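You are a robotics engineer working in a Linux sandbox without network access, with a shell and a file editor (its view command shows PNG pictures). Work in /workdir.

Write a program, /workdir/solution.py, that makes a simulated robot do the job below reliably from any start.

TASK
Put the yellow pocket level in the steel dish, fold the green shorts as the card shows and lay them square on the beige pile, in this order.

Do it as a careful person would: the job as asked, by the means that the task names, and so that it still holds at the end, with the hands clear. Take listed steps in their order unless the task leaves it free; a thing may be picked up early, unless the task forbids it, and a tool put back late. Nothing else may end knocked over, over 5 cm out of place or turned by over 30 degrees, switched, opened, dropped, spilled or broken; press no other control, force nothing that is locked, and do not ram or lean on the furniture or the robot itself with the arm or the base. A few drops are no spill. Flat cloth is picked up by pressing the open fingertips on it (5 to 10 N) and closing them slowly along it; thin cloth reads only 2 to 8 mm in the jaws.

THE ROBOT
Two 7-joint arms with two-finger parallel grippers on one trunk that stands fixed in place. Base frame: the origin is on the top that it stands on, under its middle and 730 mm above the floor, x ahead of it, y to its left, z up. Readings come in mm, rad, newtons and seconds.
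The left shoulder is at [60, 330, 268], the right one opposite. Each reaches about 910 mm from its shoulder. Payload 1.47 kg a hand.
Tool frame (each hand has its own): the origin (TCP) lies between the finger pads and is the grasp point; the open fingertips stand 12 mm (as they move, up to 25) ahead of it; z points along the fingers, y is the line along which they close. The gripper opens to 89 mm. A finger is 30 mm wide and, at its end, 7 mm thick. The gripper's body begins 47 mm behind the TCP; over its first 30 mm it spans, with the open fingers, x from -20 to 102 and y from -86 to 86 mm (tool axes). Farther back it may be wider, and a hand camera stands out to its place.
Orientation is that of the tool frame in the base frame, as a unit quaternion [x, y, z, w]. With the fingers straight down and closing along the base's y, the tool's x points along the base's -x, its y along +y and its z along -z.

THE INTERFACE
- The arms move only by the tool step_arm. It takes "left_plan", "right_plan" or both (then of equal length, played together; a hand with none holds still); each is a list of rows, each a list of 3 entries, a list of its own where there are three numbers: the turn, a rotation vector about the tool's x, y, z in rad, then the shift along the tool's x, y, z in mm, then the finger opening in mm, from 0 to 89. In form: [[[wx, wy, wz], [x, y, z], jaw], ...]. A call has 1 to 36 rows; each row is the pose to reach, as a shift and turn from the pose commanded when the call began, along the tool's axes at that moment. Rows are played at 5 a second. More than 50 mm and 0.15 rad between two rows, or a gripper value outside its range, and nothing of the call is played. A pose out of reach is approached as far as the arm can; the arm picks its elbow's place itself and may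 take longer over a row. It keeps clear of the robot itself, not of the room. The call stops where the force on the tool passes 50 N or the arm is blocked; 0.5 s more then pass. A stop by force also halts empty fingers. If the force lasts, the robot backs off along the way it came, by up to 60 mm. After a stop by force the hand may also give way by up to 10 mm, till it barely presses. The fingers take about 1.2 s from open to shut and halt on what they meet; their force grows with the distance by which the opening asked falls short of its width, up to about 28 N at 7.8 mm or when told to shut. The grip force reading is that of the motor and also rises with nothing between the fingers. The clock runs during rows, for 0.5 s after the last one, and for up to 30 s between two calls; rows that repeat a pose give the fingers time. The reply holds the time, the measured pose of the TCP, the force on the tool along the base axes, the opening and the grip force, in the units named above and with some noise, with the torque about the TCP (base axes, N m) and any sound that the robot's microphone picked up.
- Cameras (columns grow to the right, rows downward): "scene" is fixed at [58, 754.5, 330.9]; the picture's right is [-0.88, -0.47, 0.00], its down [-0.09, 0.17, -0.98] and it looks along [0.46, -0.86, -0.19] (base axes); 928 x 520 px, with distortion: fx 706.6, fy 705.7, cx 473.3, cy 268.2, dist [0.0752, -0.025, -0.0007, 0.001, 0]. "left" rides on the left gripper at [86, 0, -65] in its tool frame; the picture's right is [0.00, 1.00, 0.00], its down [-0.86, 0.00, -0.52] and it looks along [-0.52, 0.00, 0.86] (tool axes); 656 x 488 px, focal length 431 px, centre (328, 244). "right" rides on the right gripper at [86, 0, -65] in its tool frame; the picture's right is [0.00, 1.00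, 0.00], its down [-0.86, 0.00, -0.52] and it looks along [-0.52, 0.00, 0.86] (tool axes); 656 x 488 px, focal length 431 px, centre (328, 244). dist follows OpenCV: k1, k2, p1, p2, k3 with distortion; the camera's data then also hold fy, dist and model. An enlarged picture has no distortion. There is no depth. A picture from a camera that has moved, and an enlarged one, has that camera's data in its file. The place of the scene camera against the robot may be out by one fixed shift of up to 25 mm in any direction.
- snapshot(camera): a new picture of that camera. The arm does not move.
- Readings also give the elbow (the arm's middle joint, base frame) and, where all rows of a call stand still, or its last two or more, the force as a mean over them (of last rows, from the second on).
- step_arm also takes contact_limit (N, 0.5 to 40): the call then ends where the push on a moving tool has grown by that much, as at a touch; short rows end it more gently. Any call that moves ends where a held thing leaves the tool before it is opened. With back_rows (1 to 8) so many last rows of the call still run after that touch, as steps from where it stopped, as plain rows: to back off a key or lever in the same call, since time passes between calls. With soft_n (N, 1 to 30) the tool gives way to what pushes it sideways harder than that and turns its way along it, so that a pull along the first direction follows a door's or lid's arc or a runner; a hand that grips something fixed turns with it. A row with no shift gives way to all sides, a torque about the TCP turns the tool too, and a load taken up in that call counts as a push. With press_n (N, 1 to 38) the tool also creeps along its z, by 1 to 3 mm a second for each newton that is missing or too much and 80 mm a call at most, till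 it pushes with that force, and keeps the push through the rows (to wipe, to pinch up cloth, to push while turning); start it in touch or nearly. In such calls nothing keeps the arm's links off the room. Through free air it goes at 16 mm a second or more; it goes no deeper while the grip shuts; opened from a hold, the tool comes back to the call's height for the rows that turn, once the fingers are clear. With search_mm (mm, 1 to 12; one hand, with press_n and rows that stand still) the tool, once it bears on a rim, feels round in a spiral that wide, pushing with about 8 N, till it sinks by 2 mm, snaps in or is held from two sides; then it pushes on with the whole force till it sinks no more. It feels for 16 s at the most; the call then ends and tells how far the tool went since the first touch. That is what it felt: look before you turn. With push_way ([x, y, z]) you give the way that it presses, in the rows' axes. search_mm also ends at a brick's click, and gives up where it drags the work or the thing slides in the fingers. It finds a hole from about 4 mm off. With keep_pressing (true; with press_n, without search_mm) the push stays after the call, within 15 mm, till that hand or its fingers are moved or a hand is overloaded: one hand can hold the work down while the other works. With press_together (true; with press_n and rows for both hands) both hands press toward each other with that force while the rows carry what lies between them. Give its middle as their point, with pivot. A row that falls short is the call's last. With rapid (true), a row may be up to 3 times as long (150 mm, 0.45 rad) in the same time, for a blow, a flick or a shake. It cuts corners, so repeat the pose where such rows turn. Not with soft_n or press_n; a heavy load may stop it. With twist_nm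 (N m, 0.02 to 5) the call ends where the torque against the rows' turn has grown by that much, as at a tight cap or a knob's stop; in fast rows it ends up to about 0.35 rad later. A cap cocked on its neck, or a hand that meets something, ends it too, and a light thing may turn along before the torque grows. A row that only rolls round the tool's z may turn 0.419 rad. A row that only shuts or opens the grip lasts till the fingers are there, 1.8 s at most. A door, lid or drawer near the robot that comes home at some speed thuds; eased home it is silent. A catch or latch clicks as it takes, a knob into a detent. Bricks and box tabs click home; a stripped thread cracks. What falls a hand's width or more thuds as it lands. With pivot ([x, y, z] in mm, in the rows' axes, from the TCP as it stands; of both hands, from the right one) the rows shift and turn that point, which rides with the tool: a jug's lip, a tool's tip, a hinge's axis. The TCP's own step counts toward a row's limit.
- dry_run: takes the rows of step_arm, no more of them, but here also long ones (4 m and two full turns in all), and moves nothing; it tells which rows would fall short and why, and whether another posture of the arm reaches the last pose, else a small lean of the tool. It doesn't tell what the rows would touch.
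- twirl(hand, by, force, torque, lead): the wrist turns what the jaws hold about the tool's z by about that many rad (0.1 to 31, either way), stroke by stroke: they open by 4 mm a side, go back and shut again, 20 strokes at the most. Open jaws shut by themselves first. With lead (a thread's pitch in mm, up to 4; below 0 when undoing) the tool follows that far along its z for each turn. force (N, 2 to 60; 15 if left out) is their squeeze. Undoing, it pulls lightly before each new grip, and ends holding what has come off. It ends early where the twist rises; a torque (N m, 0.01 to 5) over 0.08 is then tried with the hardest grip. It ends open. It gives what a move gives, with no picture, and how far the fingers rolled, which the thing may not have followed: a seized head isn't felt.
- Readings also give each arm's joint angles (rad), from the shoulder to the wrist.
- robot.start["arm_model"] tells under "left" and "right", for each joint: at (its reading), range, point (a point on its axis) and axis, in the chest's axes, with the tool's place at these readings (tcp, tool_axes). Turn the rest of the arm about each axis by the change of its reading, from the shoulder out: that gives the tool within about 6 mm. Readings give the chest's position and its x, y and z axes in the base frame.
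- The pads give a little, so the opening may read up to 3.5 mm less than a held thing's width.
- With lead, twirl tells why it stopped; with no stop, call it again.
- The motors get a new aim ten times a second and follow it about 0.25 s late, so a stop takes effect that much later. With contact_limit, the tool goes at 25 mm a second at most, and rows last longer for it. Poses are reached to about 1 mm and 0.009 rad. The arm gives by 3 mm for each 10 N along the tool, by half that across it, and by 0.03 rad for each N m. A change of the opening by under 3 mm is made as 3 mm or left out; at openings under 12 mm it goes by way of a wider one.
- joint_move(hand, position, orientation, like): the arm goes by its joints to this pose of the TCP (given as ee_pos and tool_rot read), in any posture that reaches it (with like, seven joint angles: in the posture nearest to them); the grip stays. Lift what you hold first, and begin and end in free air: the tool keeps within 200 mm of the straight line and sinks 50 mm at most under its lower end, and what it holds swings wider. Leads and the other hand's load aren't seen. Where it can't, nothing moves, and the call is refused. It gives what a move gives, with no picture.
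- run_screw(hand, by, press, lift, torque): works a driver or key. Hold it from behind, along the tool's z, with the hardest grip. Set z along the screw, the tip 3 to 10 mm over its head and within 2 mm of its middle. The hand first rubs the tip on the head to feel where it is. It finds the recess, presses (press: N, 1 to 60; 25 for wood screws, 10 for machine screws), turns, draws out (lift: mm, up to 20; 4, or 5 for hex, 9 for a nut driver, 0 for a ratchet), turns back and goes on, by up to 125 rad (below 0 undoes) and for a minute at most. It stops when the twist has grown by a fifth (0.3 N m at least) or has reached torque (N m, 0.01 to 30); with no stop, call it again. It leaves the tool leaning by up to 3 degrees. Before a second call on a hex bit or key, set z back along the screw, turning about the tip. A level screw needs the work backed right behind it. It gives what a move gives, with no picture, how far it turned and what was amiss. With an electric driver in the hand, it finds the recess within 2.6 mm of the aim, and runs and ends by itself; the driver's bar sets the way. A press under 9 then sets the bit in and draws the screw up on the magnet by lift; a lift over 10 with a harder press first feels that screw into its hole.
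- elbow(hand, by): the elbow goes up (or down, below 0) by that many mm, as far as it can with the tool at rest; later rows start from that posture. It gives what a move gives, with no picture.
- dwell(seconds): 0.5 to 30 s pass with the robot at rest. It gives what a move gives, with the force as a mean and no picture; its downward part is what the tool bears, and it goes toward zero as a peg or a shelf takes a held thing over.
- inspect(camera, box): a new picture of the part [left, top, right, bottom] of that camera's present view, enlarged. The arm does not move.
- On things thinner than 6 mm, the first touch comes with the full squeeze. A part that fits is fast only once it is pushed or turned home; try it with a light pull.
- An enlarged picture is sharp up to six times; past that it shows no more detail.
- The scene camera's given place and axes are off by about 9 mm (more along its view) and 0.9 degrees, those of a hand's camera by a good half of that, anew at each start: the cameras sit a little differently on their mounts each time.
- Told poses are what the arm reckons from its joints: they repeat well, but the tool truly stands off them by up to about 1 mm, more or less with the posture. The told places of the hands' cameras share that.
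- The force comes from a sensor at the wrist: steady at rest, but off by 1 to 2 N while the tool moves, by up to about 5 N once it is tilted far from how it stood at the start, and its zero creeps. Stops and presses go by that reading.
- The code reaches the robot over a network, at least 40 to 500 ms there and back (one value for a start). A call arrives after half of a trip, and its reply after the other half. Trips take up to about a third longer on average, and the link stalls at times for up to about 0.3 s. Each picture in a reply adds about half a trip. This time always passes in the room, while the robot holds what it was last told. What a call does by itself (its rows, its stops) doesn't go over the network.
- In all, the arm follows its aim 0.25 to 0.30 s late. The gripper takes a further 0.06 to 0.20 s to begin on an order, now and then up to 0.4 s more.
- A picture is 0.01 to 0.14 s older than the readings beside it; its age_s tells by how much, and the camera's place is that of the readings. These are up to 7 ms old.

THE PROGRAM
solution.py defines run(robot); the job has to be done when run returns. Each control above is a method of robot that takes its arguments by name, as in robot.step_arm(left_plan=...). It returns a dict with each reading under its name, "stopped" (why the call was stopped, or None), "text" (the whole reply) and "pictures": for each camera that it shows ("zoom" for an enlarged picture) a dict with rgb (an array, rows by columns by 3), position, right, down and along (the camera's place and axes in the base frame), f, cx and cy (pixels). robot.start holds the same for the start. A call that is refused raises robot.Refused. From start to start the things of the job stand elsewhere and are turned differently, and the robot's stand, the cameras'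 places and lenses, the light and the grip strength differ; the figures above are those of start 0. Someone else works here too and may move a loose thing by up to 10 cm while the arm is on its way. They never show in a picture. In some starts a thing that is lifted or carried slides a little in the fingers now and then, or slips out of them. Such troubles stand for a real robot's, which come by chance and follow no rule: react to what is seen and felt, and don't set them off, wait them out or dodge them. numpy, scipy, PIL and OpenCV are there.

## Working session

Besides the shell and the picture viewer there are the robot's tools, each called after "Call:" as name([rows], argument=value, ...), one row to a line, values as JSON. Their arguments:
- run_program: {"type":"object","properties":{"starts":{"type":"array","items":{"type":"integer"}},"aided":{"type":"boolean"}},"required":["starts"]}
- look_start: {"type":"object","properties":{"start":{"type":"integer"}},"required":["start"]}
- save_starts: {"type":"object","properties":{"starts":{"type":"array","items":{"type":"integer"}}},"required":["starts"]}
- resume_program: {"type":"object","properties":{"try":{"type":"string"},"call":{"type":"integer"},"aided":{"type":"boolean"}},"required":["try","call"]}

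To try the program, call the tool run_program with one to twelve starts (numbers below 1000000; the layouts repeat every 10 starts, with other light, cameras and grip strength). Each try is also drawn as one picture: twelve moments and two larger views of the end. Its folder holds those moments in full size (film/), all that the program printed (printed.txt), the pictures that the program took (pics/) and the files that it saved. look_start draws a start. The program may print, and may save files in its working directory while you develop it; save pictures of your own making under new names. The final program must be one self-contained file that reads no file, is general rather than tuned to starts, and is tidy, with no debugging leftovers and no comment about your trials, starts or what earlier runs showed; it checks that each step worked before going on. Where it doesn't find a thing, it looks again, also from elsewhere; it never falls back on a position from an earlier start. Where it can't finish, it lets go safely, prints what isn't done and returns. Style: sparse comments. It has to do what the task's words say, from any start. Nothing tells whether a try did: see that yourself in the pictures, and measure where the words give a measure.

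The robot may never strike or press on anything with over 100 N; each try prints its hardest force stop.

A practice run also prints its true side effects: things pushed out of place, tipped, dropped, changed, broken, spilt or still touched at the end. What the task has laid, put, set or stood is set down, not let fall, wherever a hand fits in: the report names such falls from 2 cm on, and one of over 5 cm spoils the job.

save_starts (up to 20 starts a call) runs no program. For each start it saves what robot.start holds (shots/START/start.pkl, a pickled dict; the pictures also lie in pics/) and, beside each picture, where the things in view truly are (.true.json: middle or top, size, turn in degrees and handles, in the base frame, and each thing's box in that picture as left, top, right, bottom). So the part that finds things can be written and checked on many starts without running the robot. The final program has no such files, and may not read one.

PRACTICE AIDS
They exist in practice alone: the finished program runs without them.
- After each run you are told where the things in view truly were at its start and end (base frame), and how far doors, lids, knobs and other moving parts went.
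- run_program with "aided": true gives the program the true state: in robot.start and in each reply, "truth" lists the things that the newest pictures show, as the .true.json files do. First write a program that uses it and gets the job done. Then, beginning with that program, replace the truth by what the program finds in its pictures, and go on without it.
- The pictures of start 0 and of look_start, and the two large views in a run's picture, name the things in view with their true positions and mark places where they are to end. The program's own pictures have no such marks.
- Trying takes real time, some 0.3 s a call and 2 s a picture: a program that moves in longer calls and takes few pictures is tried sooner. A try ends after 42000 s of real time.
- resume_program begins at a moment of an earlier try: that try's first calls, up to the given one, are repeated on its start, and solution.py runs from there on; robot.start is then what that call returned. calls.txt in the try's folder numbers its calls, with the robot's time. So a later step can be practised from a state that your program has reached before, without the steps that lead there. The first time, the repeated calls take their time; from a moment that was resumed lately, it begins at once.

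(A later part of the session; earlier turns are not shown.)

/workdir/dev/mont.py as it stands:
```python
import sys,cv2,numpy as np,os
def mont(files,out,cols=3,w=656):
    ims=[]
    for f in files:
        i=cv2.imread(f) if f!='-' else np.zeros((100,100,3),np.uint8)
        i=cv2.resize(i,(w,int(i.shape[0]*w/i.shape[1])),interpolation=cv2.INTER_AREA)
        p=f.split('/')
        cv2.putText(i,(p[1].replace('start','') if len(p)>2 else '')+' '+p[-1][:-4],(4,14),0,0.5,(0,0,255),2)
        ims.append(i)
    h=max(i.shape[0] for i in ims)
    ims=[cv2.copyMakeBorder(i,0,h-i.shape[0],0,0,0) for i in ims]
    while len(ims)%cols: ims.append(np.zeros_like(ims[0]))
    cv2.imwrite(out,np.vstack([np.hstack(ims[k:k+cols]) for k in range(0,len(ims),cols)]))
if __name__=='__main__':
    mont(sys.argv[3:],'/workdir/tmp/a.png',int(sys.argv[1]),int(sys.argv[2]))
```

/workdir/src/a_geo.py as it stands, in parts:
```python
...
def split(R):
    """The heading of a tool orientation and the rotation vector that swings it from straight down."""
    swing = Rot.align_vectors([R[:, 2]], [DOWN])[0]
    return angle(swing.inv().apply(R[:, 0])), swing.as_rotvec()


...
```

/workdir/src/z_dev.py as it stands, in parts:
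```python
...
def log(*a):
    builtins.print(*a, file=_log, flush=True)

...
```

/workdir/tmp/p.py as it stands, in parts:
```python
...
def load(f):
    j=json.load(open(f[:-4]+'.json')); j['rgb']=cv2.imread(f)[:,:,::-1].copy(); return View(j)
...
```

View /workdir/tmp/a.png

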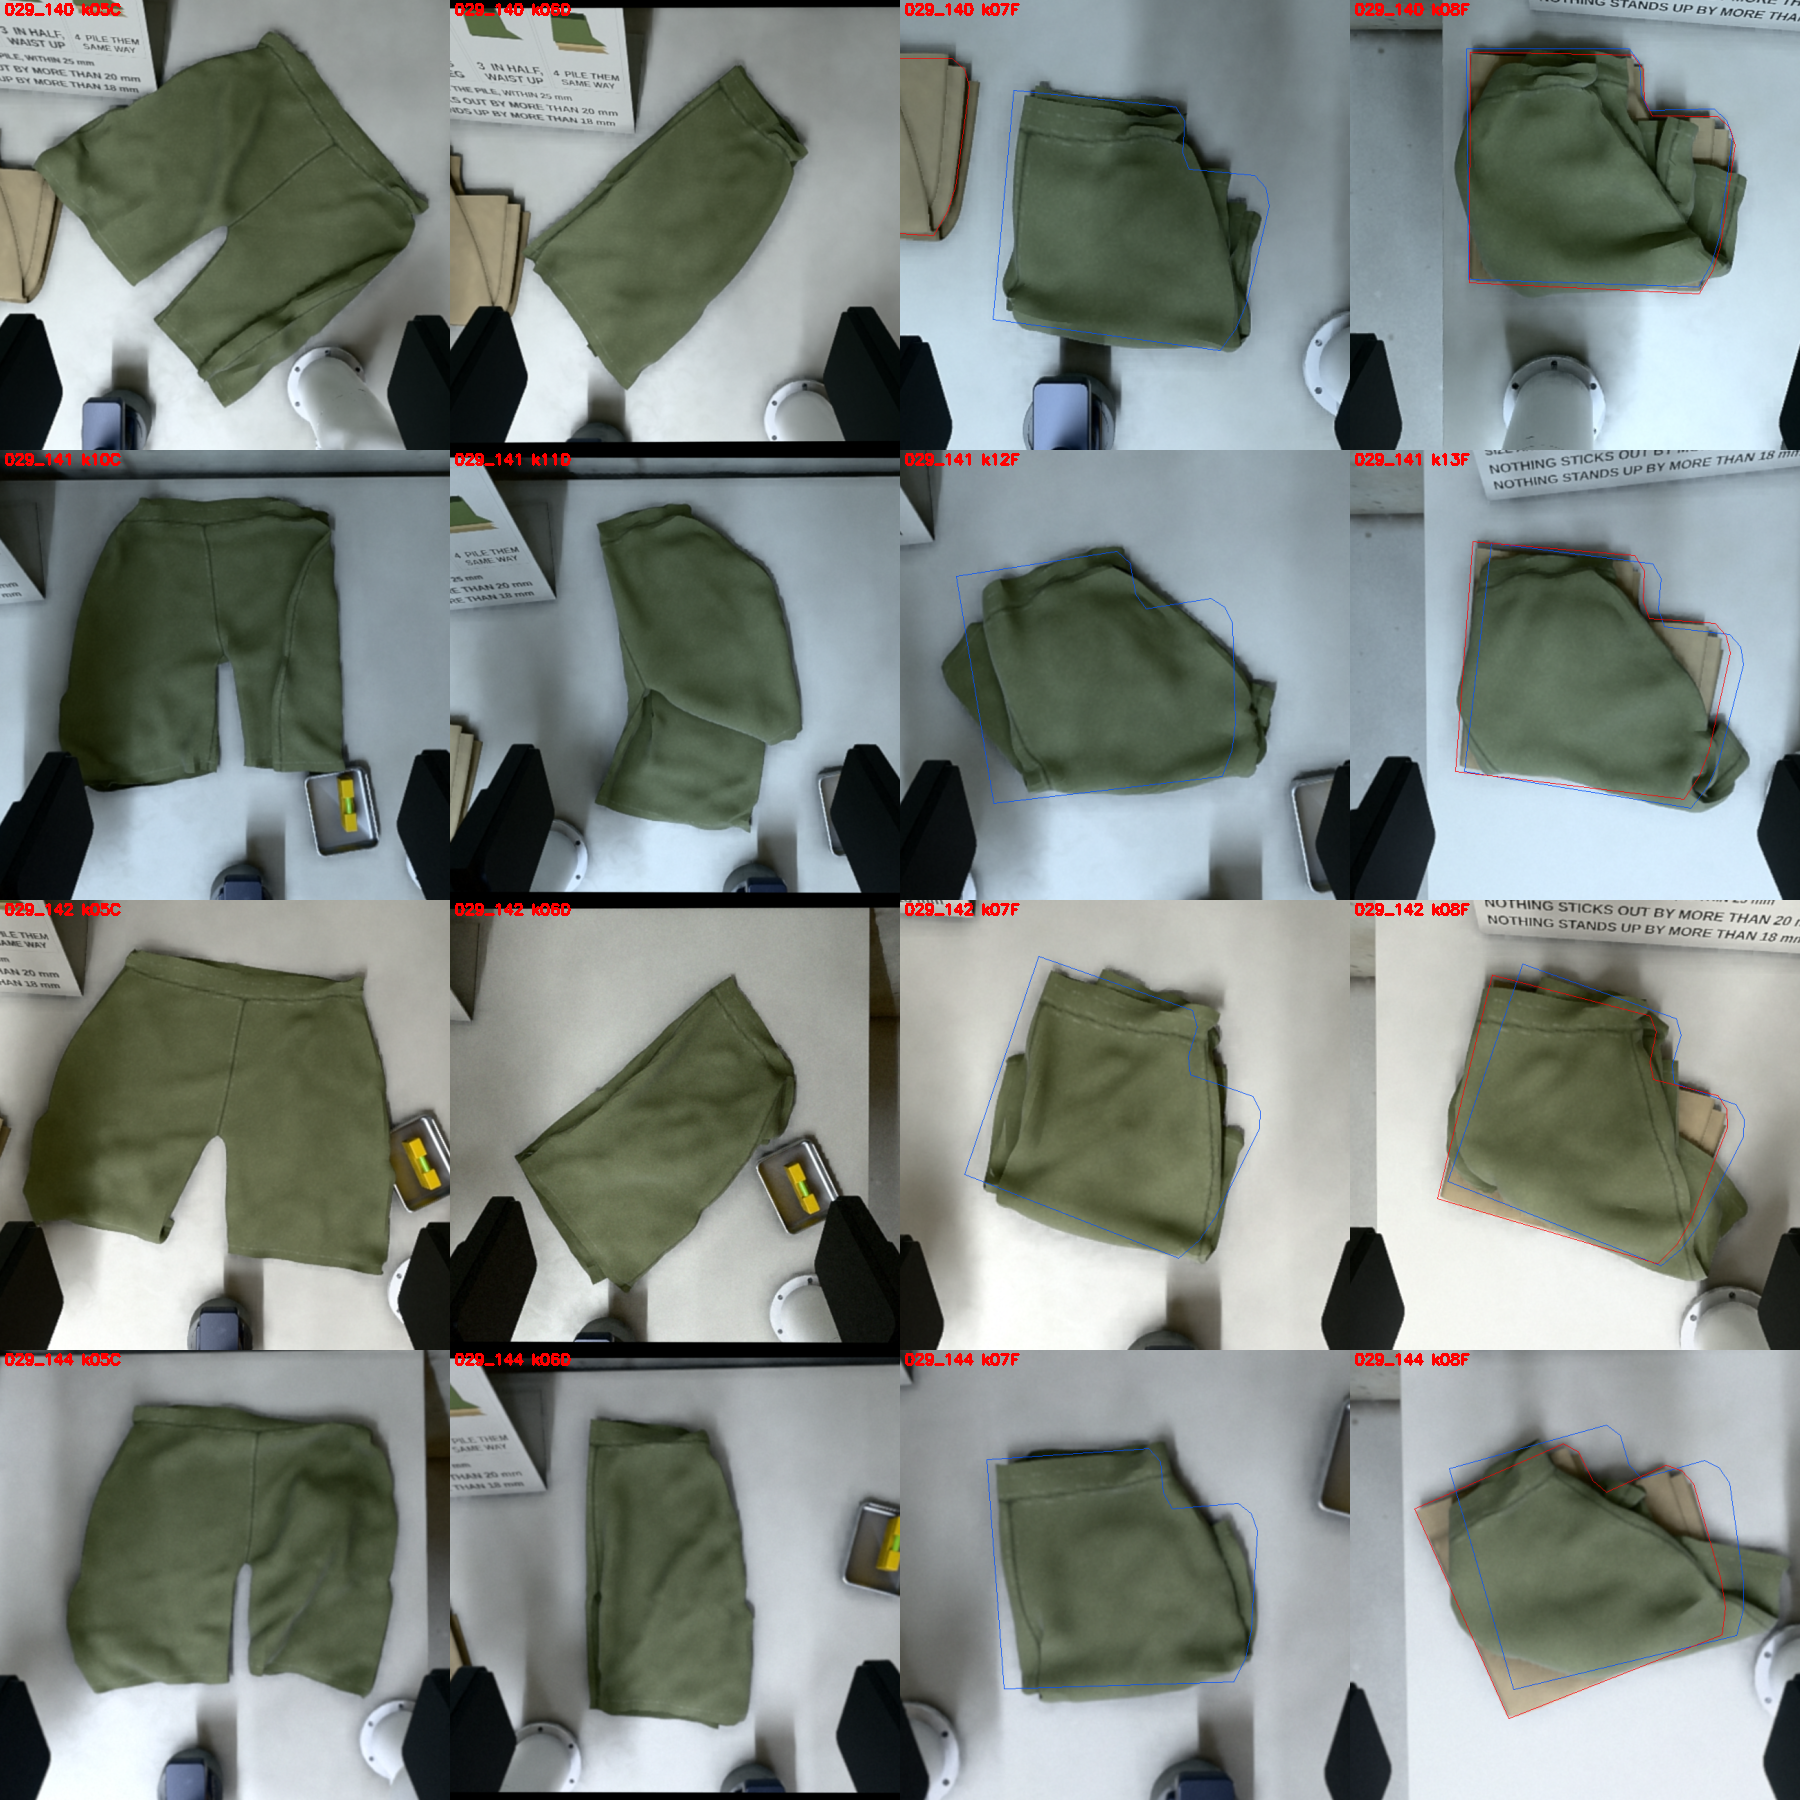

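```bash
cd /workdir; f(){ ls runs/029_start$1/k*$2.png | sed -n $3p; }; L=""; for s in 147 148 149 153; do L="$L $(f $s C '$') $(f $s D '$') $(f $s F 1) $(f $s F 2)"; done; python3 dev/mont.py 4 450 $L; for s in 140 141 142 144 147 148 149 153; do echo == $s $(head -1 runs/029_start$s/log.txt); sed -n '/^== k..D/,$p' runs/029_start$s/log.txt | grep -E "^leg|pinched|scoop|dragged|drag |folded \(|!!" | head -9| sed -E 's/own \[.*box/box/' | cut -c1-200; done
```

```text
== 140 variant {'deep': 62, 'after': 'wp'}
leg on leg (628,-220,-49.4) length 473 width 261 area 112072 [-184.8   -2.2 -239.6   -0.  -260.7   -1.9 -276.9   -5.3]
   pinched t=275.1 real=5171 | l [438, -39, 32] g11.8 F[0.2, -0.6, 9.6] | r [290, -157, 31] g11.1 F[0.1, 1.3, 10.3]
folded (112,94,-5.3) miss 7.2 box [-6.4  9.   6.4 -9. ] on pile [-130.  -336.1 -105.8 -347.2]
   drag [112.3  93.9] -5.3 grip [142.8 -45. ] bend 0.02 yaws [-5.3 -2.6 -0.7 -0.5 -0.4] for -0.2
   scoop shift [-2.1 -0.7  0. ]
   scooped t=307.8 real=5982 | l [248, 24, 29] g12.9 F[-0.9, 2.4, 13.7]
   dragged t=312.9 real=6198 | l [361, 380, 80] g9.2 F[-0.8, -1.4, -1.0]
folded (225,428,0.6) miss 10.4 box [ -8.4 -14.3   8.4  14.3] on pile [ -3.2 -11.8  13.7  17.1]
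folded (235,419,-8.3) miss 15.1 box [  2.5  13.7  -2.5 -13.7] on pile [ -4.7 -11.9 -13.4 -31.2]
== 141 variant {'deep': 75, 'after': 'pw', 'winset': 32}
leg on leg (606,247,10.3) length 527 width 263 area 122439 [-168.3    2.4 -256.4   -2.7 -262.7    2.2 -248.8   63.6]
   pinched t=436.0 real=7994 | l [351, 173, 30] g9.2 F[-0.8, -0.7, 9.5] | r [382, -16, 30] g9.6 F[-0.5, 0.9, 8.6]
folded (173,242,9.4) miss 13.5 box [ -5.7 -33.2   5.7  33.2] on pile [ 132.7 -524.9  143.3 -447.9]
   drag [173.4 242.4] 9.4 grip [ 84.8 -45. ] bend -0.05 yaws [ 9.4  1.4 -4.2 -4.3 -4.4] for -4.3
   scoop shift [ 1.6  0.1 -0.9]
   scooped t=472.5 real=8341 | l [269, 203, 31] g13.2 F[-1.3, -0.7, 12.2]
   dragged t=479.4 real=8513 | l [186, 713, 85] g9.2 F[0.3, -1.3, -0.5]
folded (109,757,-6.7) miss 14.7 box [ -0.  -17.3   0.   17.3] on pile [ -9.9 -29.3  -5.3   3.3]
== 142 variant {'deep': 50, 'after': 'wp'}
leg on leg (601,-191,-47.5) length 480 width 254 area 113634 [-208.2   -1.3 -238.4   -0.5 -254.3    3.9 -261.7   10.7]
   pinched t=256.9 real=4386 | l [403, -14, 30] g10.4 F[-0.3, -0.7, 8.3] | r [265, -134, 30] g11.2 F[0.7, -0.4, 10.2]
folded (234,229,-18.8) miss 10.7 box [-9.8  5.1  9.8 -5.1] on pile [  80.  -437.3  104.6 -457.5]
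   drag [233.7 229.2] -18.8 grip [ 95.7 -45. ] bend -0.03 yaws [-18.8 -17.9 -17.2 -15.2 -13.7] for -13.7
   scoop shift [ 0.1 -0.5 -0.7]
   scooped t=288.0 real=5017 | l [312, 159, 28] g8.4 F[-0.4, 2.4, 10.9]
   dragged t=294.2 real=5282 | l [320, 623, 83] g7.3 F[-0.2, -1.1, -1.3]
folded (258,669,-19.0) miss 13.4 box [ -6.1 -31.8   6.1  31.8] on pile [ -8.5 -44.2  14.9  11. ]
folded (275,666,-25.1) miss 11.7 box [  2.  -25.3  -2.   25.3] on pile [-11.2 -44.6  21.4   0.8]
== 144 variant {'deep': 62, 'high': 90, 'after': 'wp'}
leg on leg (596,252,-0.7) length 483 width 253 area 112008 [-193.3   -2.7 -240.3    1.3 -253.3   -0.2 -262.2   -3.2]
   pinched t=251.5 real=4509 | l [333, 229, 30] g8.4 F[1.0, -0.2, 9.1] | r [326, 46, 31] g8.4 F[-0.5, 1.1, 10.0]
folded (133,213,4.4) miss 9.4 box [ -6.1  10.    6.1 -10. ] on pile [-165.9 -486.  -118.8 -497.7]
   drag [133.4 212.6] 4.4 grip [131.9 -45. ] bend -0.08 yaws [ 4.4  8.6 11.5 18.9 24. ] for 24.1
   scoop shift [ 0.2 -0.9 -0.6]
   !! stopped in row 8 (left hand): the force on the tool passed its limit at 68 N (the readings are from after the stop); the commanded pose is now the measured one
   scooped t=282.0 real=5071 | l [271, 171, 30] g21.2 F[-0.2, -1.0, 3.5]
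   dragged t=289.1 real=5409 | l [158, 697, 80] g10.4 F[-0.4, -0.9, 0.5]
folded (55,679,16.1) miss 19.5 box [ -2.7 -40.3   2.7  40.3] on pile [-12.2 -63.3  14.6   5.8]
== 147 variant {'deep': 50, 'rel': 'tilt', 'after': 'pw'}
leg on leg (591,240,-3.1) length 470 width 272 area 114318 [-188.9   -2.1 -245.1    1.2 -271.5   -5.  -287.1  -12.9]
   pinched t=272.0 real=5034 | l [327, 227, 30] g8.8 F[0.0, -2.3, 8.6] | r [312, 26, 29] g9.7 F[-0.1, -0.6, 9.3]
folded (302,291,-7.0) miss 9.3 box [-9.4 -7.9  9.4  7.9] on pile [ 113.7 -378.5  138.4 -370.3]
   drag [301.8 291.3] -7.0 grip [ 92.1 -45. ] bend 0.12 yaws [-7.  -1.2  3.2 -0.8 -3.8] for -3.9
   scoop shift [-0.9 -1.5  1.7]
   scooped t=303.0 real=5637 | l [388, 237, 30] g11.5 F[-3.4, -1.5, 15.0]
   dragged t=308.0 real=5898 | l [277, 628, 82] g8.4 F[-0.8, -2.0, 1.2]
folded (203,637,-10.6) miss 16.4 box [-12.4 -37.8  12.4  37.8] on pile [-29.9 -76.   12.7  -8.8]
== 148 variant {'deep': 62, 'tilt': 25, 'iron': 21, 'after': 'wp', 'winset': 32}
leg on leg (635,-207,-47.7) length 479 width 258 area 114777 [-194.3    0.2 -240.1    0.6 -258.2   -0.9 -272.8   -4.9]
   pinched t=266.5 real=5420 | l [440, -30, 31] g9.2 F[-0.7, 0.7, 9.7] | r [297, -154, 31] g10.0 F[1.4, 0.2, 9.0]
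folded (144,133,-0.2) miss 9.6 box [  4.   10.7  -4.  -10.7] on pile [ -91.6 -329.   -99.8 -351.2]
   drag [144.1 133.1] -0.2 grip [135.5 -45. ] bend 0.02 yaws [-0.2  0.7  1.4  0.6 -0. ] for 0.1
   scoop shift [ 1.4 -1.1 -1.6]
   scooped t=296.4 real=6133 | l [280, 72, 29] g13.2 F[-2.0, -0.5, 12.7]
   dragged t=301.5 real=6322 | l [374, 421, 89] g12.0 F[-1.0, -1.2, -0.7]
folded (236,489,-2.7) miss 11.3 box [ 1.3  7.1 -1.3 -7.1] on pile [ -6.5  22.3 -10.    5.1]
folded (256,488,-11.1) miss 15.8 box [  0.2  10.   -0.2 -10. ] on pile [ -7.8  21.9 -21.5  -3.4]
== 149 variant {'deep': 75, 'high': 90, 'after': 'pw'}
leg on leg (627,-212,-51.2) length 471 width 266 area 111892 [-190.3    0.8 -243.7   -0.5 -266.    -1.5 -273.7  -11.9]
   pinched t=278.8 real=5018 | l [441, -23, 29] g8.4 F[-1.2, 0.2, 10.4] | r [287, -141, 33] g8.4 F[0.3, 1.8, 9.3]
folded (180,153,9.8) miss 4.9 box [-0.3  2.8  0.3 -2.8] on pile [ -52.9 -481.   -52.6 -486.7]
   drag [179.8 153.5] 9.8 grip [121. -45.] bend 0.00 yaws [9.8 9.8 9.8 9.8 9.8] for 9.6
   scoop shift [-0.3 -0.6 -1.8]
   !! stopped in row 5 (left hand): the force on the tool passed its limit at 61 N (the readings are from after the stop); the commanded pose is now the measured one
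   scooped t=311.3 real=5661 | l [311, 132, 28] g44.5 F[-0.9, -2.4, 4.9]
   dragged t=318.7 real=5990 | l [277, 613, 67] g8.7 F[-0.7, -1.6, -0.2]
folded (191,584,-9.5) miss 19.6 box [  0.4 -46.1  -0.4  46.1] on pile [ -62.9 -121.6  -11.4  -46.1]
== 153 variant {'deep': 62, 'h': 14, 'after': 'wp', 'wh': 14}
leg on leg (611,182,-9.8) length 499 width 262 area 116341 [-188.1    1.6 -239.1    0.6 -262.    -1.6 -283.5  -12.6]
   pinched t=305.5 real=5937 | l [346, 202, 30] g8.0 F[1.0, -0.7, 8.5] | r [311, 14, 33] g10.4 F[-0.5, 1.5, 9.2]
folded (268,217,-12.2) miss 5.7 box [-5.1  7.1  5.1 -7.1] on pile [  59.3 -456.9   83.9 -461.8]
   drag [268. 217.] -12.2 grip [ 99.3 -45. ] bend 0.00 yaws [-12.2 -10.7  -9.7  -8.9  -8.4] for -7.9
   scoop shift [ 0.4 -0.4 -0.8]
   scooped t=340.6 real=6523 | l [355, 141, 30] g13.6 F[-0.9, 2.3, 12.6]
   dragged t=347.1 real=6700 | l [336, 616, 82] g12.4 F[0.6, -0.4, -0.1]
folded (249,672,-4.8) miss 12.0 box [-7.9  6.4  7.9 -6.4] on pile [-1.3  7.9 13.3 -8.6]
folded (247,671,-4.6) miss 13.9 box [-7.5  7.3  7.5 -7.3] on pile [  0.2   7.7  13.8 -12. ]
```

View /workdir/tmp/a.png

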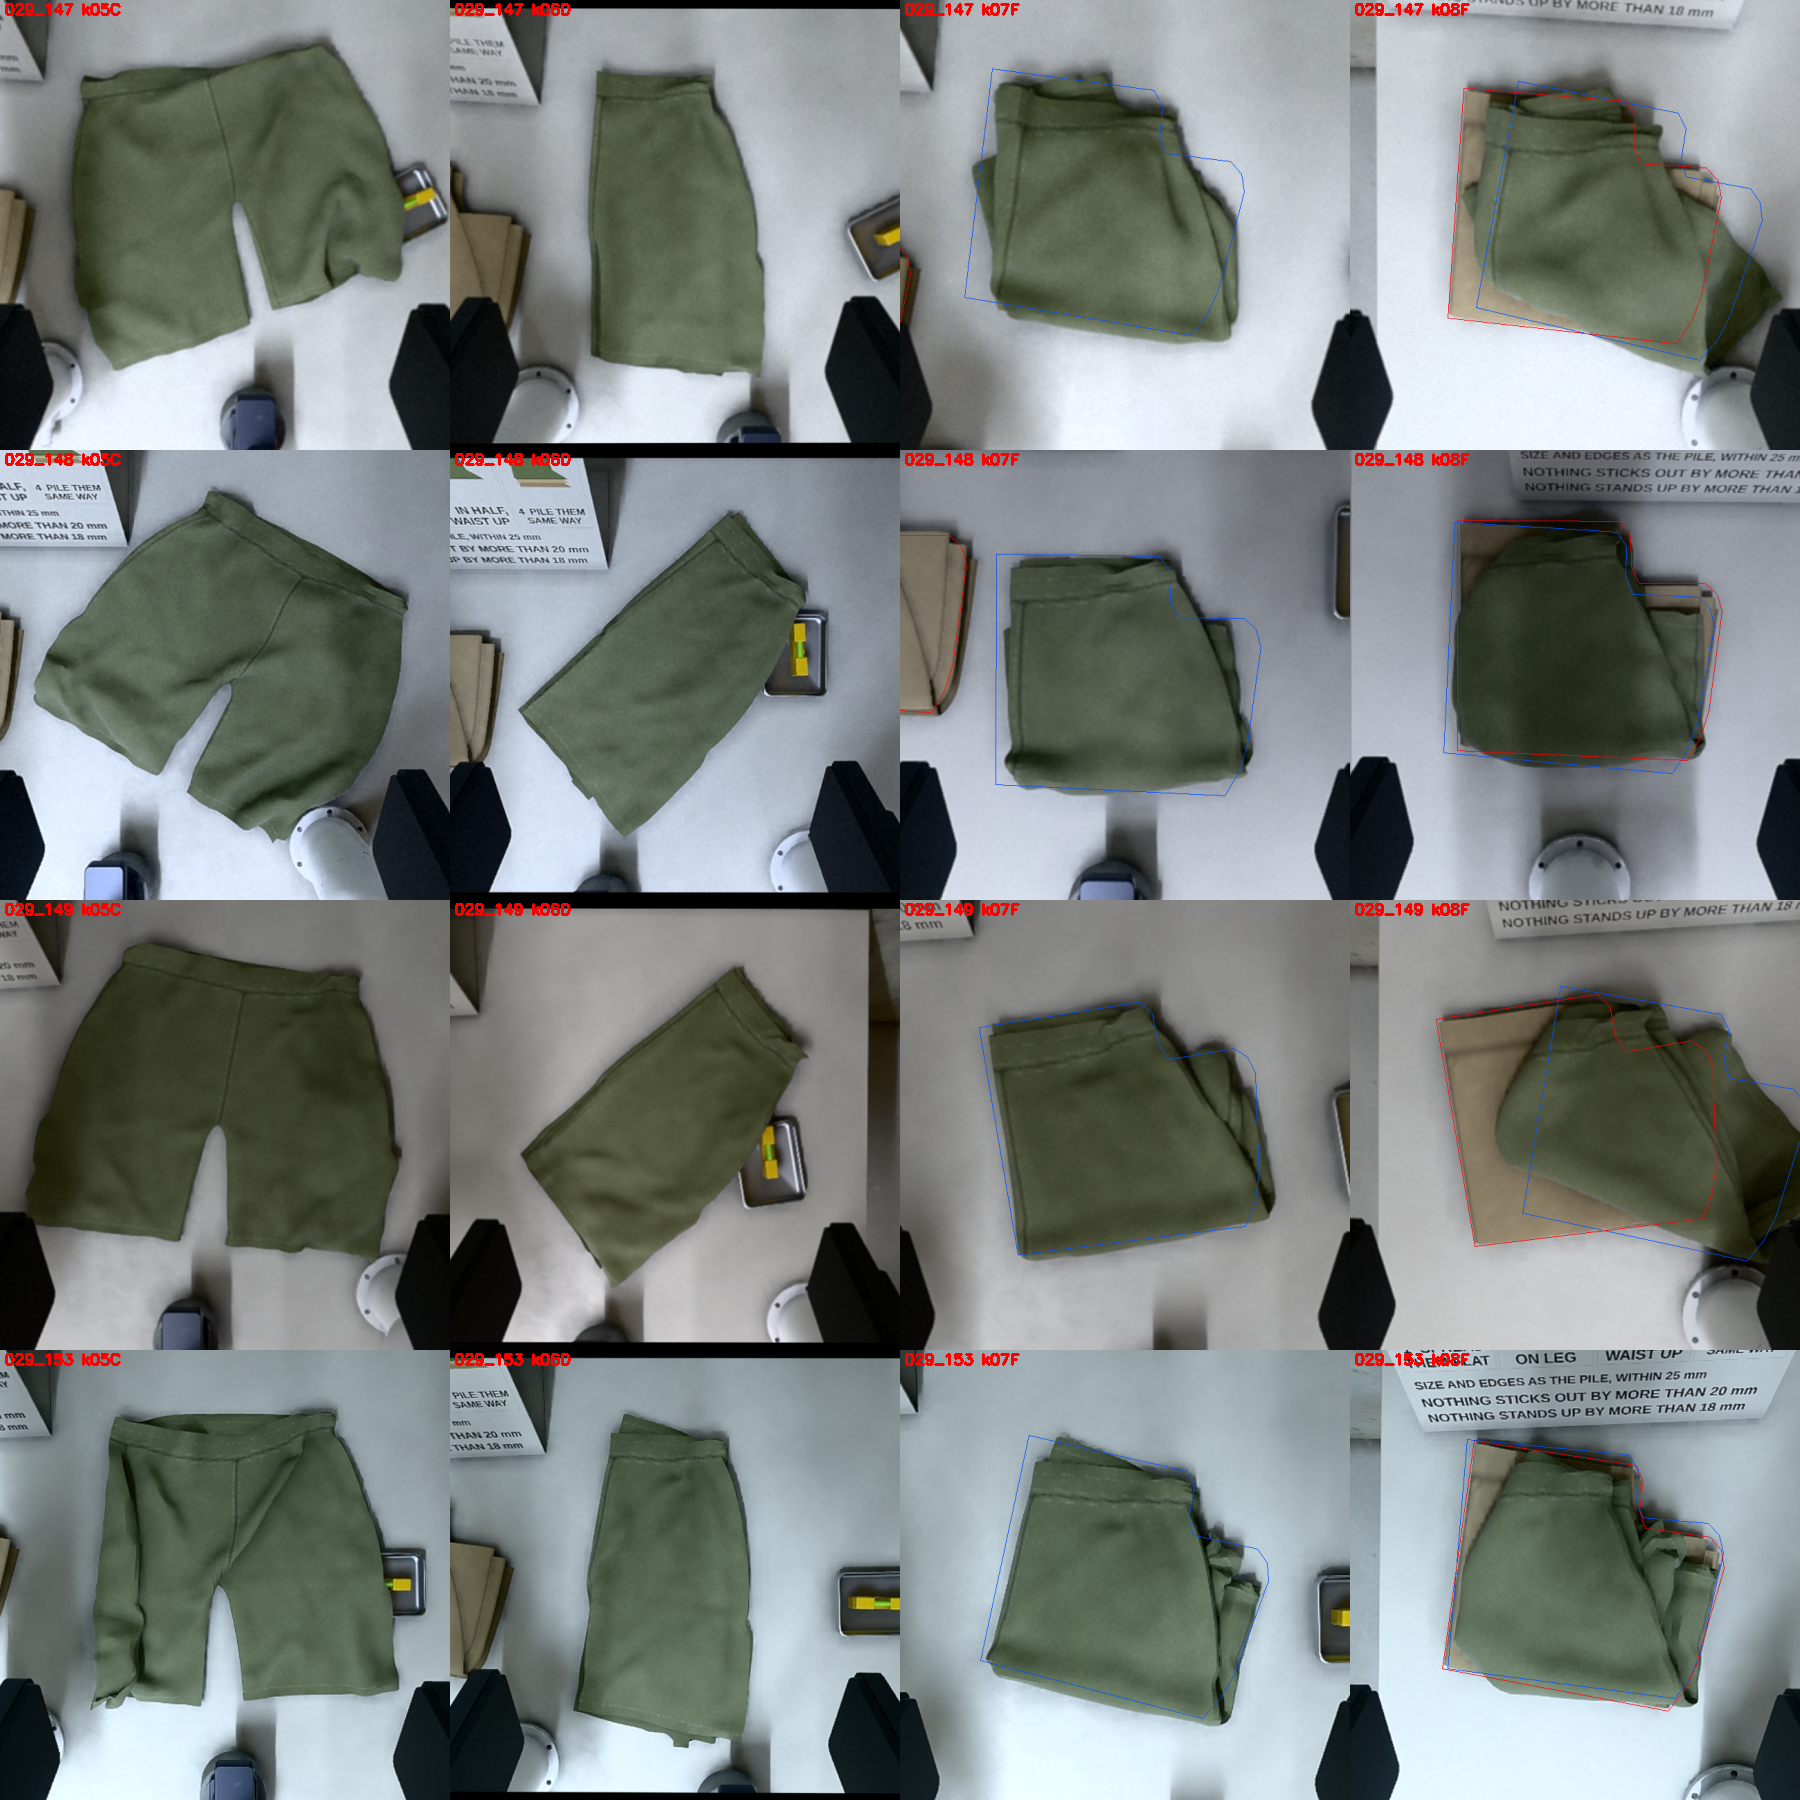

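```bash
cd /workdir; cat > dev/scn.py <<'E'
import cv2,json,numpy as np,sys,glob,re
def crop(f,c,half=260,W=600,H=420):
    j=json.load(open(f[:-4]+'.json')); im=cv2.imread(f)
    R=np.array([j['right'],j['down'],j['along']]); q=R@(np.array(c,float)-j['position'])
    u,v=q[:2]/q[2]*j['f']+[j['cx'],j['cy']]; k=W/2/(half*j['f']/q[2])
    o=cv2.warpAffine(im,np.array([[k,0,W/2-u*k],[0,k,H/2-v*k]]),(W,H),flags=cv2.INTER_CUBIC)
    cv2.putText(o,f.split('/')[1][-3:]+' '+f.split('/')[-1][:3],(3,15),0,0.6,(0,0,255),2); return o
def sheet(ims,cols):
    ims=ims+[np.zeros_like(ims[0])]*(-len(ims)%cols)
    cv2.imwrite('/workdir/tmp/a.png',np.vstack([np.hstack(ims[i:i+cols]) for i in range(0,len(ims),cols)]))
PILE={0:(345,255),1:(227,604),2:(326,499),3:(355,509),4:(202,598),5:(355,545),6:(182,597),7:(310,507),8:(369,318),9:(306,510)}
def at_time(run,t):
    best=None
    for l in open(run+'/calls.txt'):
        m=l.split()
        if len(m)>3 and m[3]=='snapshot' and float(m[1])>=t-0.05 and glob.glob(run+'/pics/%03d_scene.png'%int(m[0])): return run+'/pics/%03d_scene.png'%int(m[0])
E
python3 - <<'E'
exec(open('/workdir/dev/scn.py').read())
ims=[]
for s in (140,148,153,141,142,147):
    run='runs/029_start%d'%s; L=open(run+'/log.txt').read()
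    for tag in ('dragged','let go'):
        t=float(re.search(tag+r' t=([\d.]+)',L).group(1)); f=at_time(run,t)
        if f: ims.append(crop(f,(*PILE[s%10],50),240))
sheet(ims,3)
E
```

```text
(no output)
```

View /workdir/tmp/a.png

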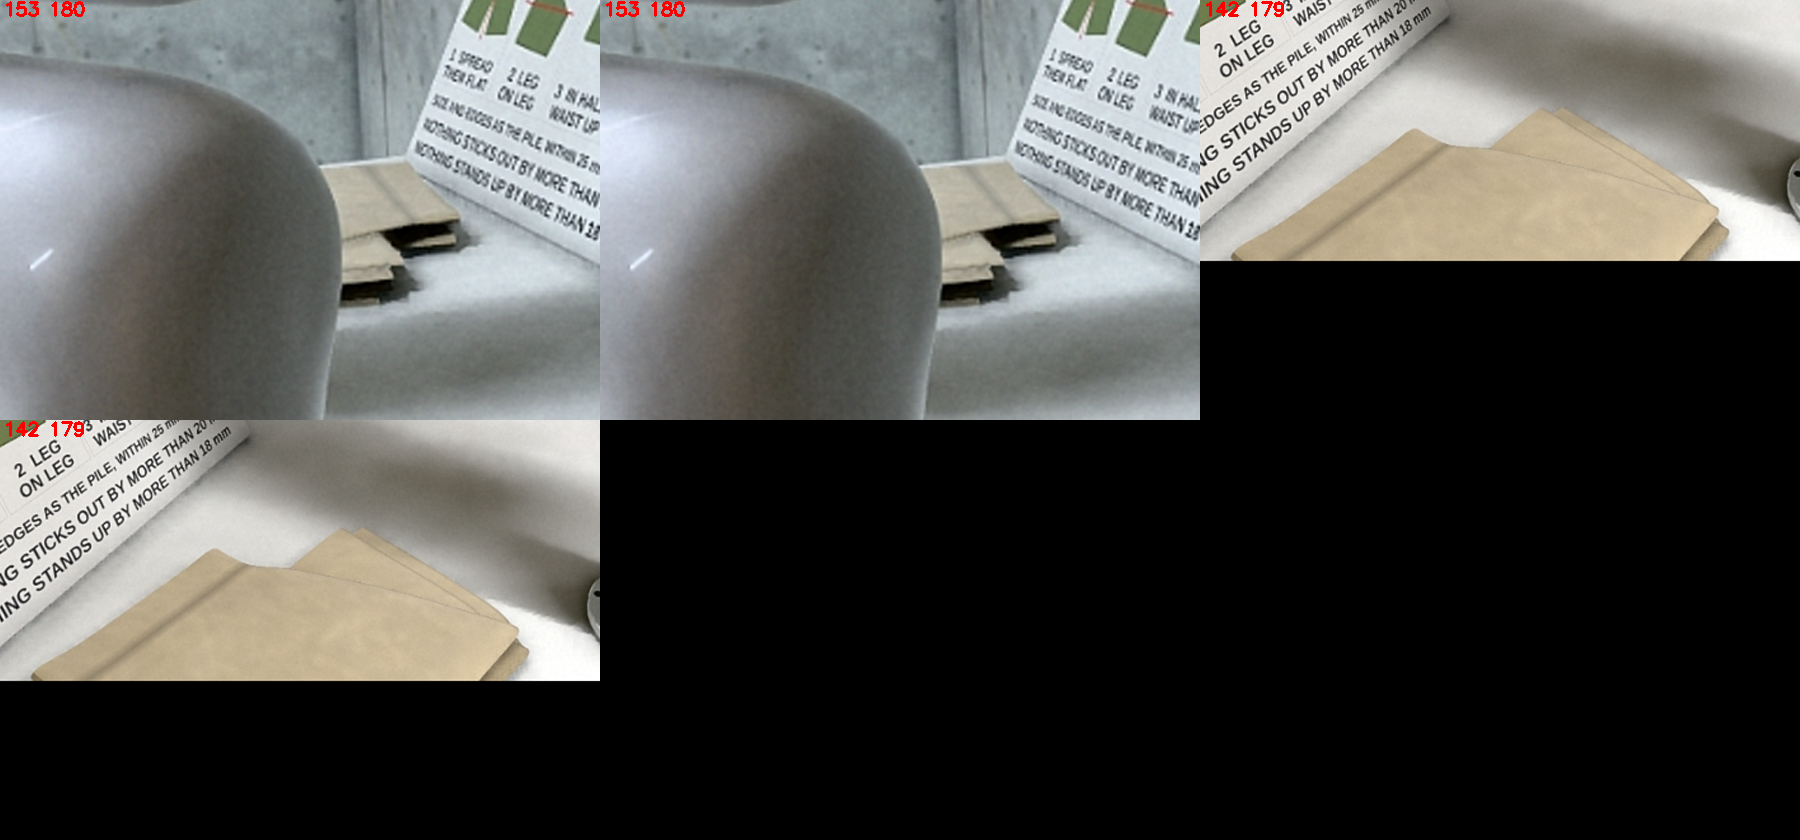

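```bash
cd /workdir; cat runs/029_start153/pics/180_scene.json | head -c 600; echo; for s in 140 148 153 141 142 147 144 149; do echo $s $(ls runs/029_start$s/pics/*scene.png | sed 's/.*\///;s/_scene.png//'); done; grep -c . runs/029_start153/calls.txt; ls runs/029_start153/film
```

```text
{"position": [-2.9, -741.8, 401.1], "right": [0.8788, -0.4773, 0.0], "down": [-0.1487, -0.2738, -0.9502], "along": [0.4535, 0.835, -0.3116], "f": 706.6, "cx": 473.3, "cy": 268.2, "fy": 705.7, "dist": [0.0752, -0.025, -0.0007, 0.001, 0], "model": "radial", "age_s": 0.076}
140 000 079 099 125 159 180 198 203 210
148 000 080 100 131 166 186 203 208 215
153 000 079 098 123 160 180 198 203 210 220 224 228 232
141 000 080 108 129 154 177 201 224 255 274 292
142 000 081 100 126 159 179 197 202 209 219 223 227 231
147 000 078 097 124 161 182 199
144 000 078 099 123 161 181 199
149 000 081 100 126 159 179 197
206
00_0s.png
01_30s.png
02_55s.png
03_89s.png
04_117s.png
05_149s.png
06_185s.png
07_226s.png
08_271s.png
09_347s.png
10_379s.png
11_408s.png
```

```bash
cd /workdir; python3 - <<'E'
exec(open('/workdir/dev/scn.py').read())
ims=[]
for s,ns in ((140,(198,203)),(148,(203,208)),(153,(198,203)),(141,(292,)),(142,(197,202)),(147,(199,)),(144,(199,)),(149,(197,))):
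    for n in ns: ims.append(crop('runs/029_start%d/pics/%03d_scene.png'%(s,n),(*PILE[s%10],50),240))
sheet(ims,3)
E
```

```text
(no output)
```

View /workdir/tmp/a.png

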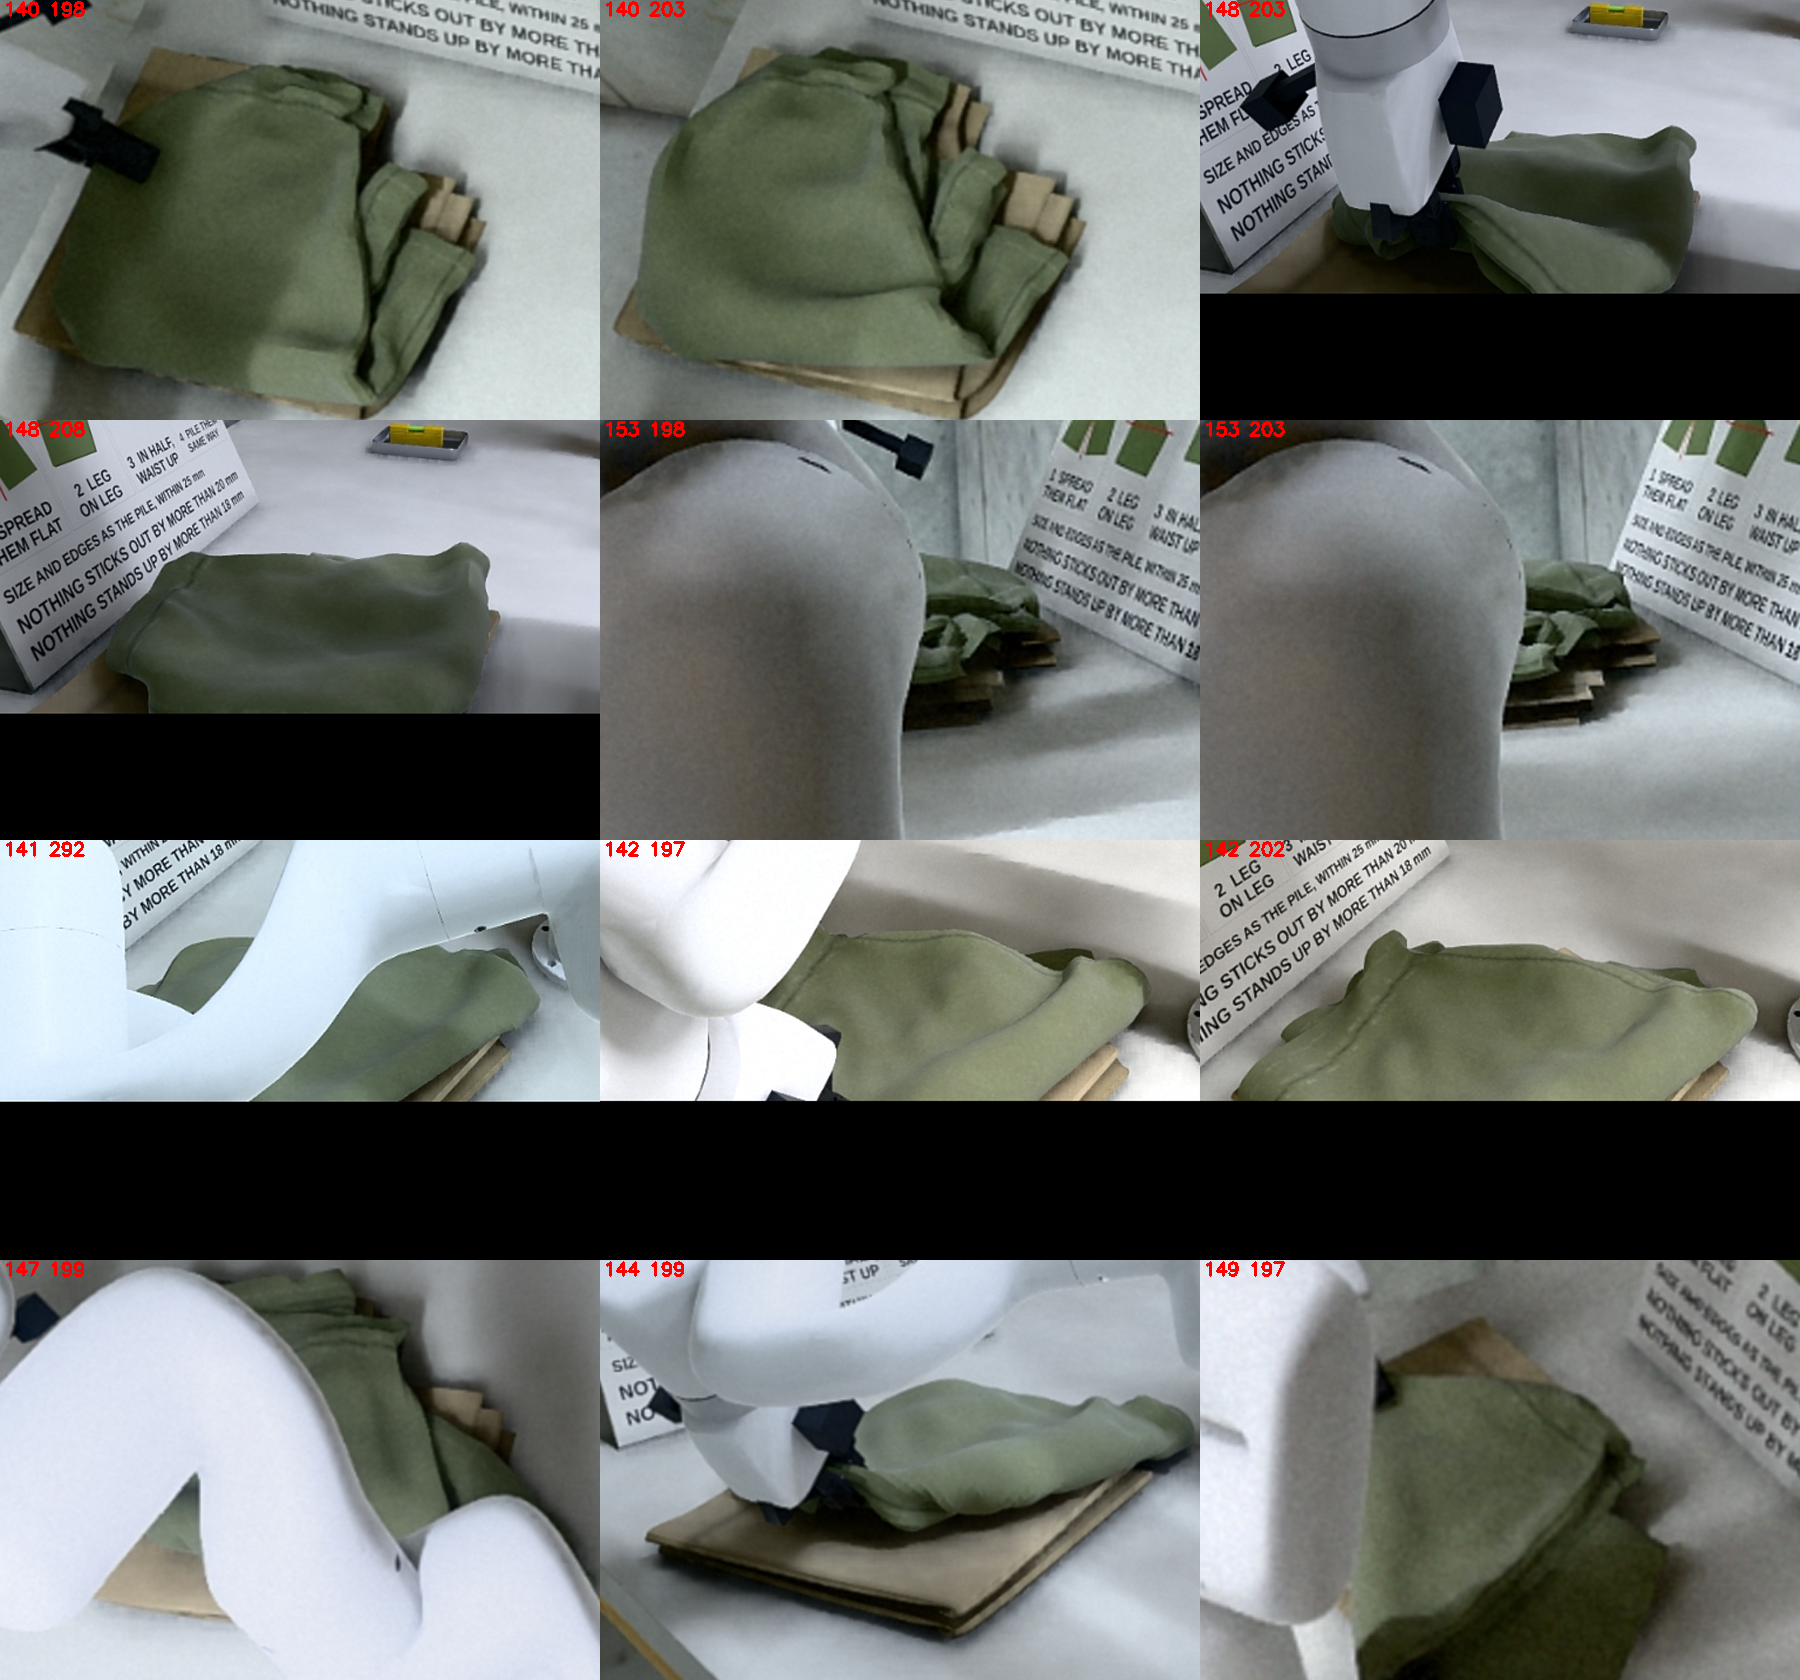

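```bash
cd /workdir; python3 dev/mont.py 2 900 runs/029_start149/pics/179_scene.png runs/029_start149/pics/197_scene.png runs/029_start144/pics/181_scene.png runs/029_start144/pics/199_scene.png runs/029_start148/pics/186_scene.png runs/029_start153/pics/180_scene.png; awk '$2>262 && $2<322' runs/029_start149/calls.txt | tr '\n' ';'; echo; sed -n '/^== k..D/,/scooped/p' runs/029_start149/log.txt | cut -c1-220; grep -E "^survey|^calib" runs/029_start149/log.txt
```

```text
139 264.1 s joint_move;140 266.1 s joint_move;141 268.0 s step_arm;142 268.3 s dry_run;143 269.6 s step_arm;144 271.0 s step_arm;145 272.4 s step_arm;146 278.8 s step_arm;147 279.6 s dry_run;148 283.6 s step_arm;149 283.8 s snapshot;150 287.1 s step_arm;151 289.5 s step_arm;152 291.5 s step_arm;153 294.0 s joint_move;154 299.2 s joint_move;155 299.4 s snapshot;156 303.2 s joint_move;157 303.4 s snapshot;158 305.3 s joint_move;159 306.7 s step_arm;160 306.9 s dry_run;161 308.3 s step_arm;162 309.7 s step_arm;163 311.3 s step_arm;164 318.7 s step_arm;165 318.9 s snapshot;
== k06D t=260.4 real=4597 area 111892
      T green work s centre=[383,-111,10] own_corners=[[166,15,1],[123,-21,16],[479,-321,35],[497,-306,11]] top_z=45 lies_open=0.48
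leg on leg (627,-212,-51.2) length 471 width 266 area 111892 [-190.3    0.8 -243.7   -0.5 -266.    -1.5 -273.7  -11.9]
   q ('l', [42, 16, 0, 115, 0, 49, 81]) ('r', [38, -26, 2, 161, 1, 45, 0])
   touch t=271.0 real=4671 | l [440, -21, 22] g75.6 F[-0.9, 0.5, 2.0] | r [285, -143, 24] g76.0 F[0.0, 0.5, 3.0]
   touch t=272.4 real=4716 | l [440, -21, 20] g76.8 F[-1.3, 1.5, 8.4] | r [286, -143, 22] g76.8 F[-1.2, 0.6, 6.6]
   pinched t=278.8 real=5018 | l [441, -23, 29] g8.4 F[-1.2, 0.2, 10.4] | r [287, -141, 33] g8.4 F[0.3, 1.8, 9.3]
   place [185.9 142.8] 11 cost 2.6
   carried t=283.6 real=5258 | l [486, 171, 304] g7.2 F[-0.5, -1.1, -1.4] | r [522, -25, 305] g7.6 F[0.4, 1.6, -0.9]
      T green work s centre=[500,68,189] own_corners=[[527,-50,105],[488,-85,123],[535,4,56],[494,27,52]] top_z=313 lies_open=08
   carried t=287.1 real=5410 | l [215, 119, 41] g7.2 F[0.9, -2.1, 1.1] | r [252, -79, 43] g8.0 F[1.1, 2.9, 2.2]
   q ('l', [-67, -46, -2, 118, 28, 95, -63])
   pile miss 1.5
   q ('l', [67, -28, 2, 114, -28, 83, 69])
== k07F t=303.2 real=5542 area 71726
      T green work s centre=[314,32,11] own_corners=[[413,-83,22],[358,-110,4],[464,-3,34],[461,19,12]] top_z=42 lies_open=0.3
folded (180,153,9.8) miss 4.9 own [19.9 21.5] pile (152,639,9.6) [502.6 497. ] offset [ -52.9 -483.9] box [-0.3  2.8  0.3 -2.8] on pile [ -52.9 -481.   -52.6 -486.7]
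   drag [179.8 153.5] 9.8 grip [121. -45.] bend 0.00 yaws [9.8 9.8 9.8 9.8 9.8] for 9.6
   q ('l', [38, -20, 1, 156, 1, 44, 48])
   touch t=309.7 real=5603 | l [306, 133, 18] g85.5 F[-4.8, 4.0, 13.7]
   scoop shift [-0.3 -0.6 -1.8]
   !! stopped in row 5 (left hand): the force on the tool passed its limit at 61 N (the readings are from after the stop); the commanded pose is now the measured one
   scooped t=311.3 real=5661 | l [311, 132, 28] g44.5 F[-0.9, -2.4, 4.9]
survey (614,387,3.5) (310,-272,10.0) (154,638,9.5) (57,-167,143.7) [323.5  53.9]
calibrate left [-1.4  2.8] [array([327. , 110.8]), array([331.2, 112.2])] [array([323.5,  53.7, 580.1]), array([323.7,  54.4, 579.8])]
calibrate right [ 4.2 -7.4] [array([  57.8, -175.2]), array([  54.7, -163.5])] [array([ 290.7, -165.9,  579.9]), array([ 291. , -166.6,  579. ])]
```

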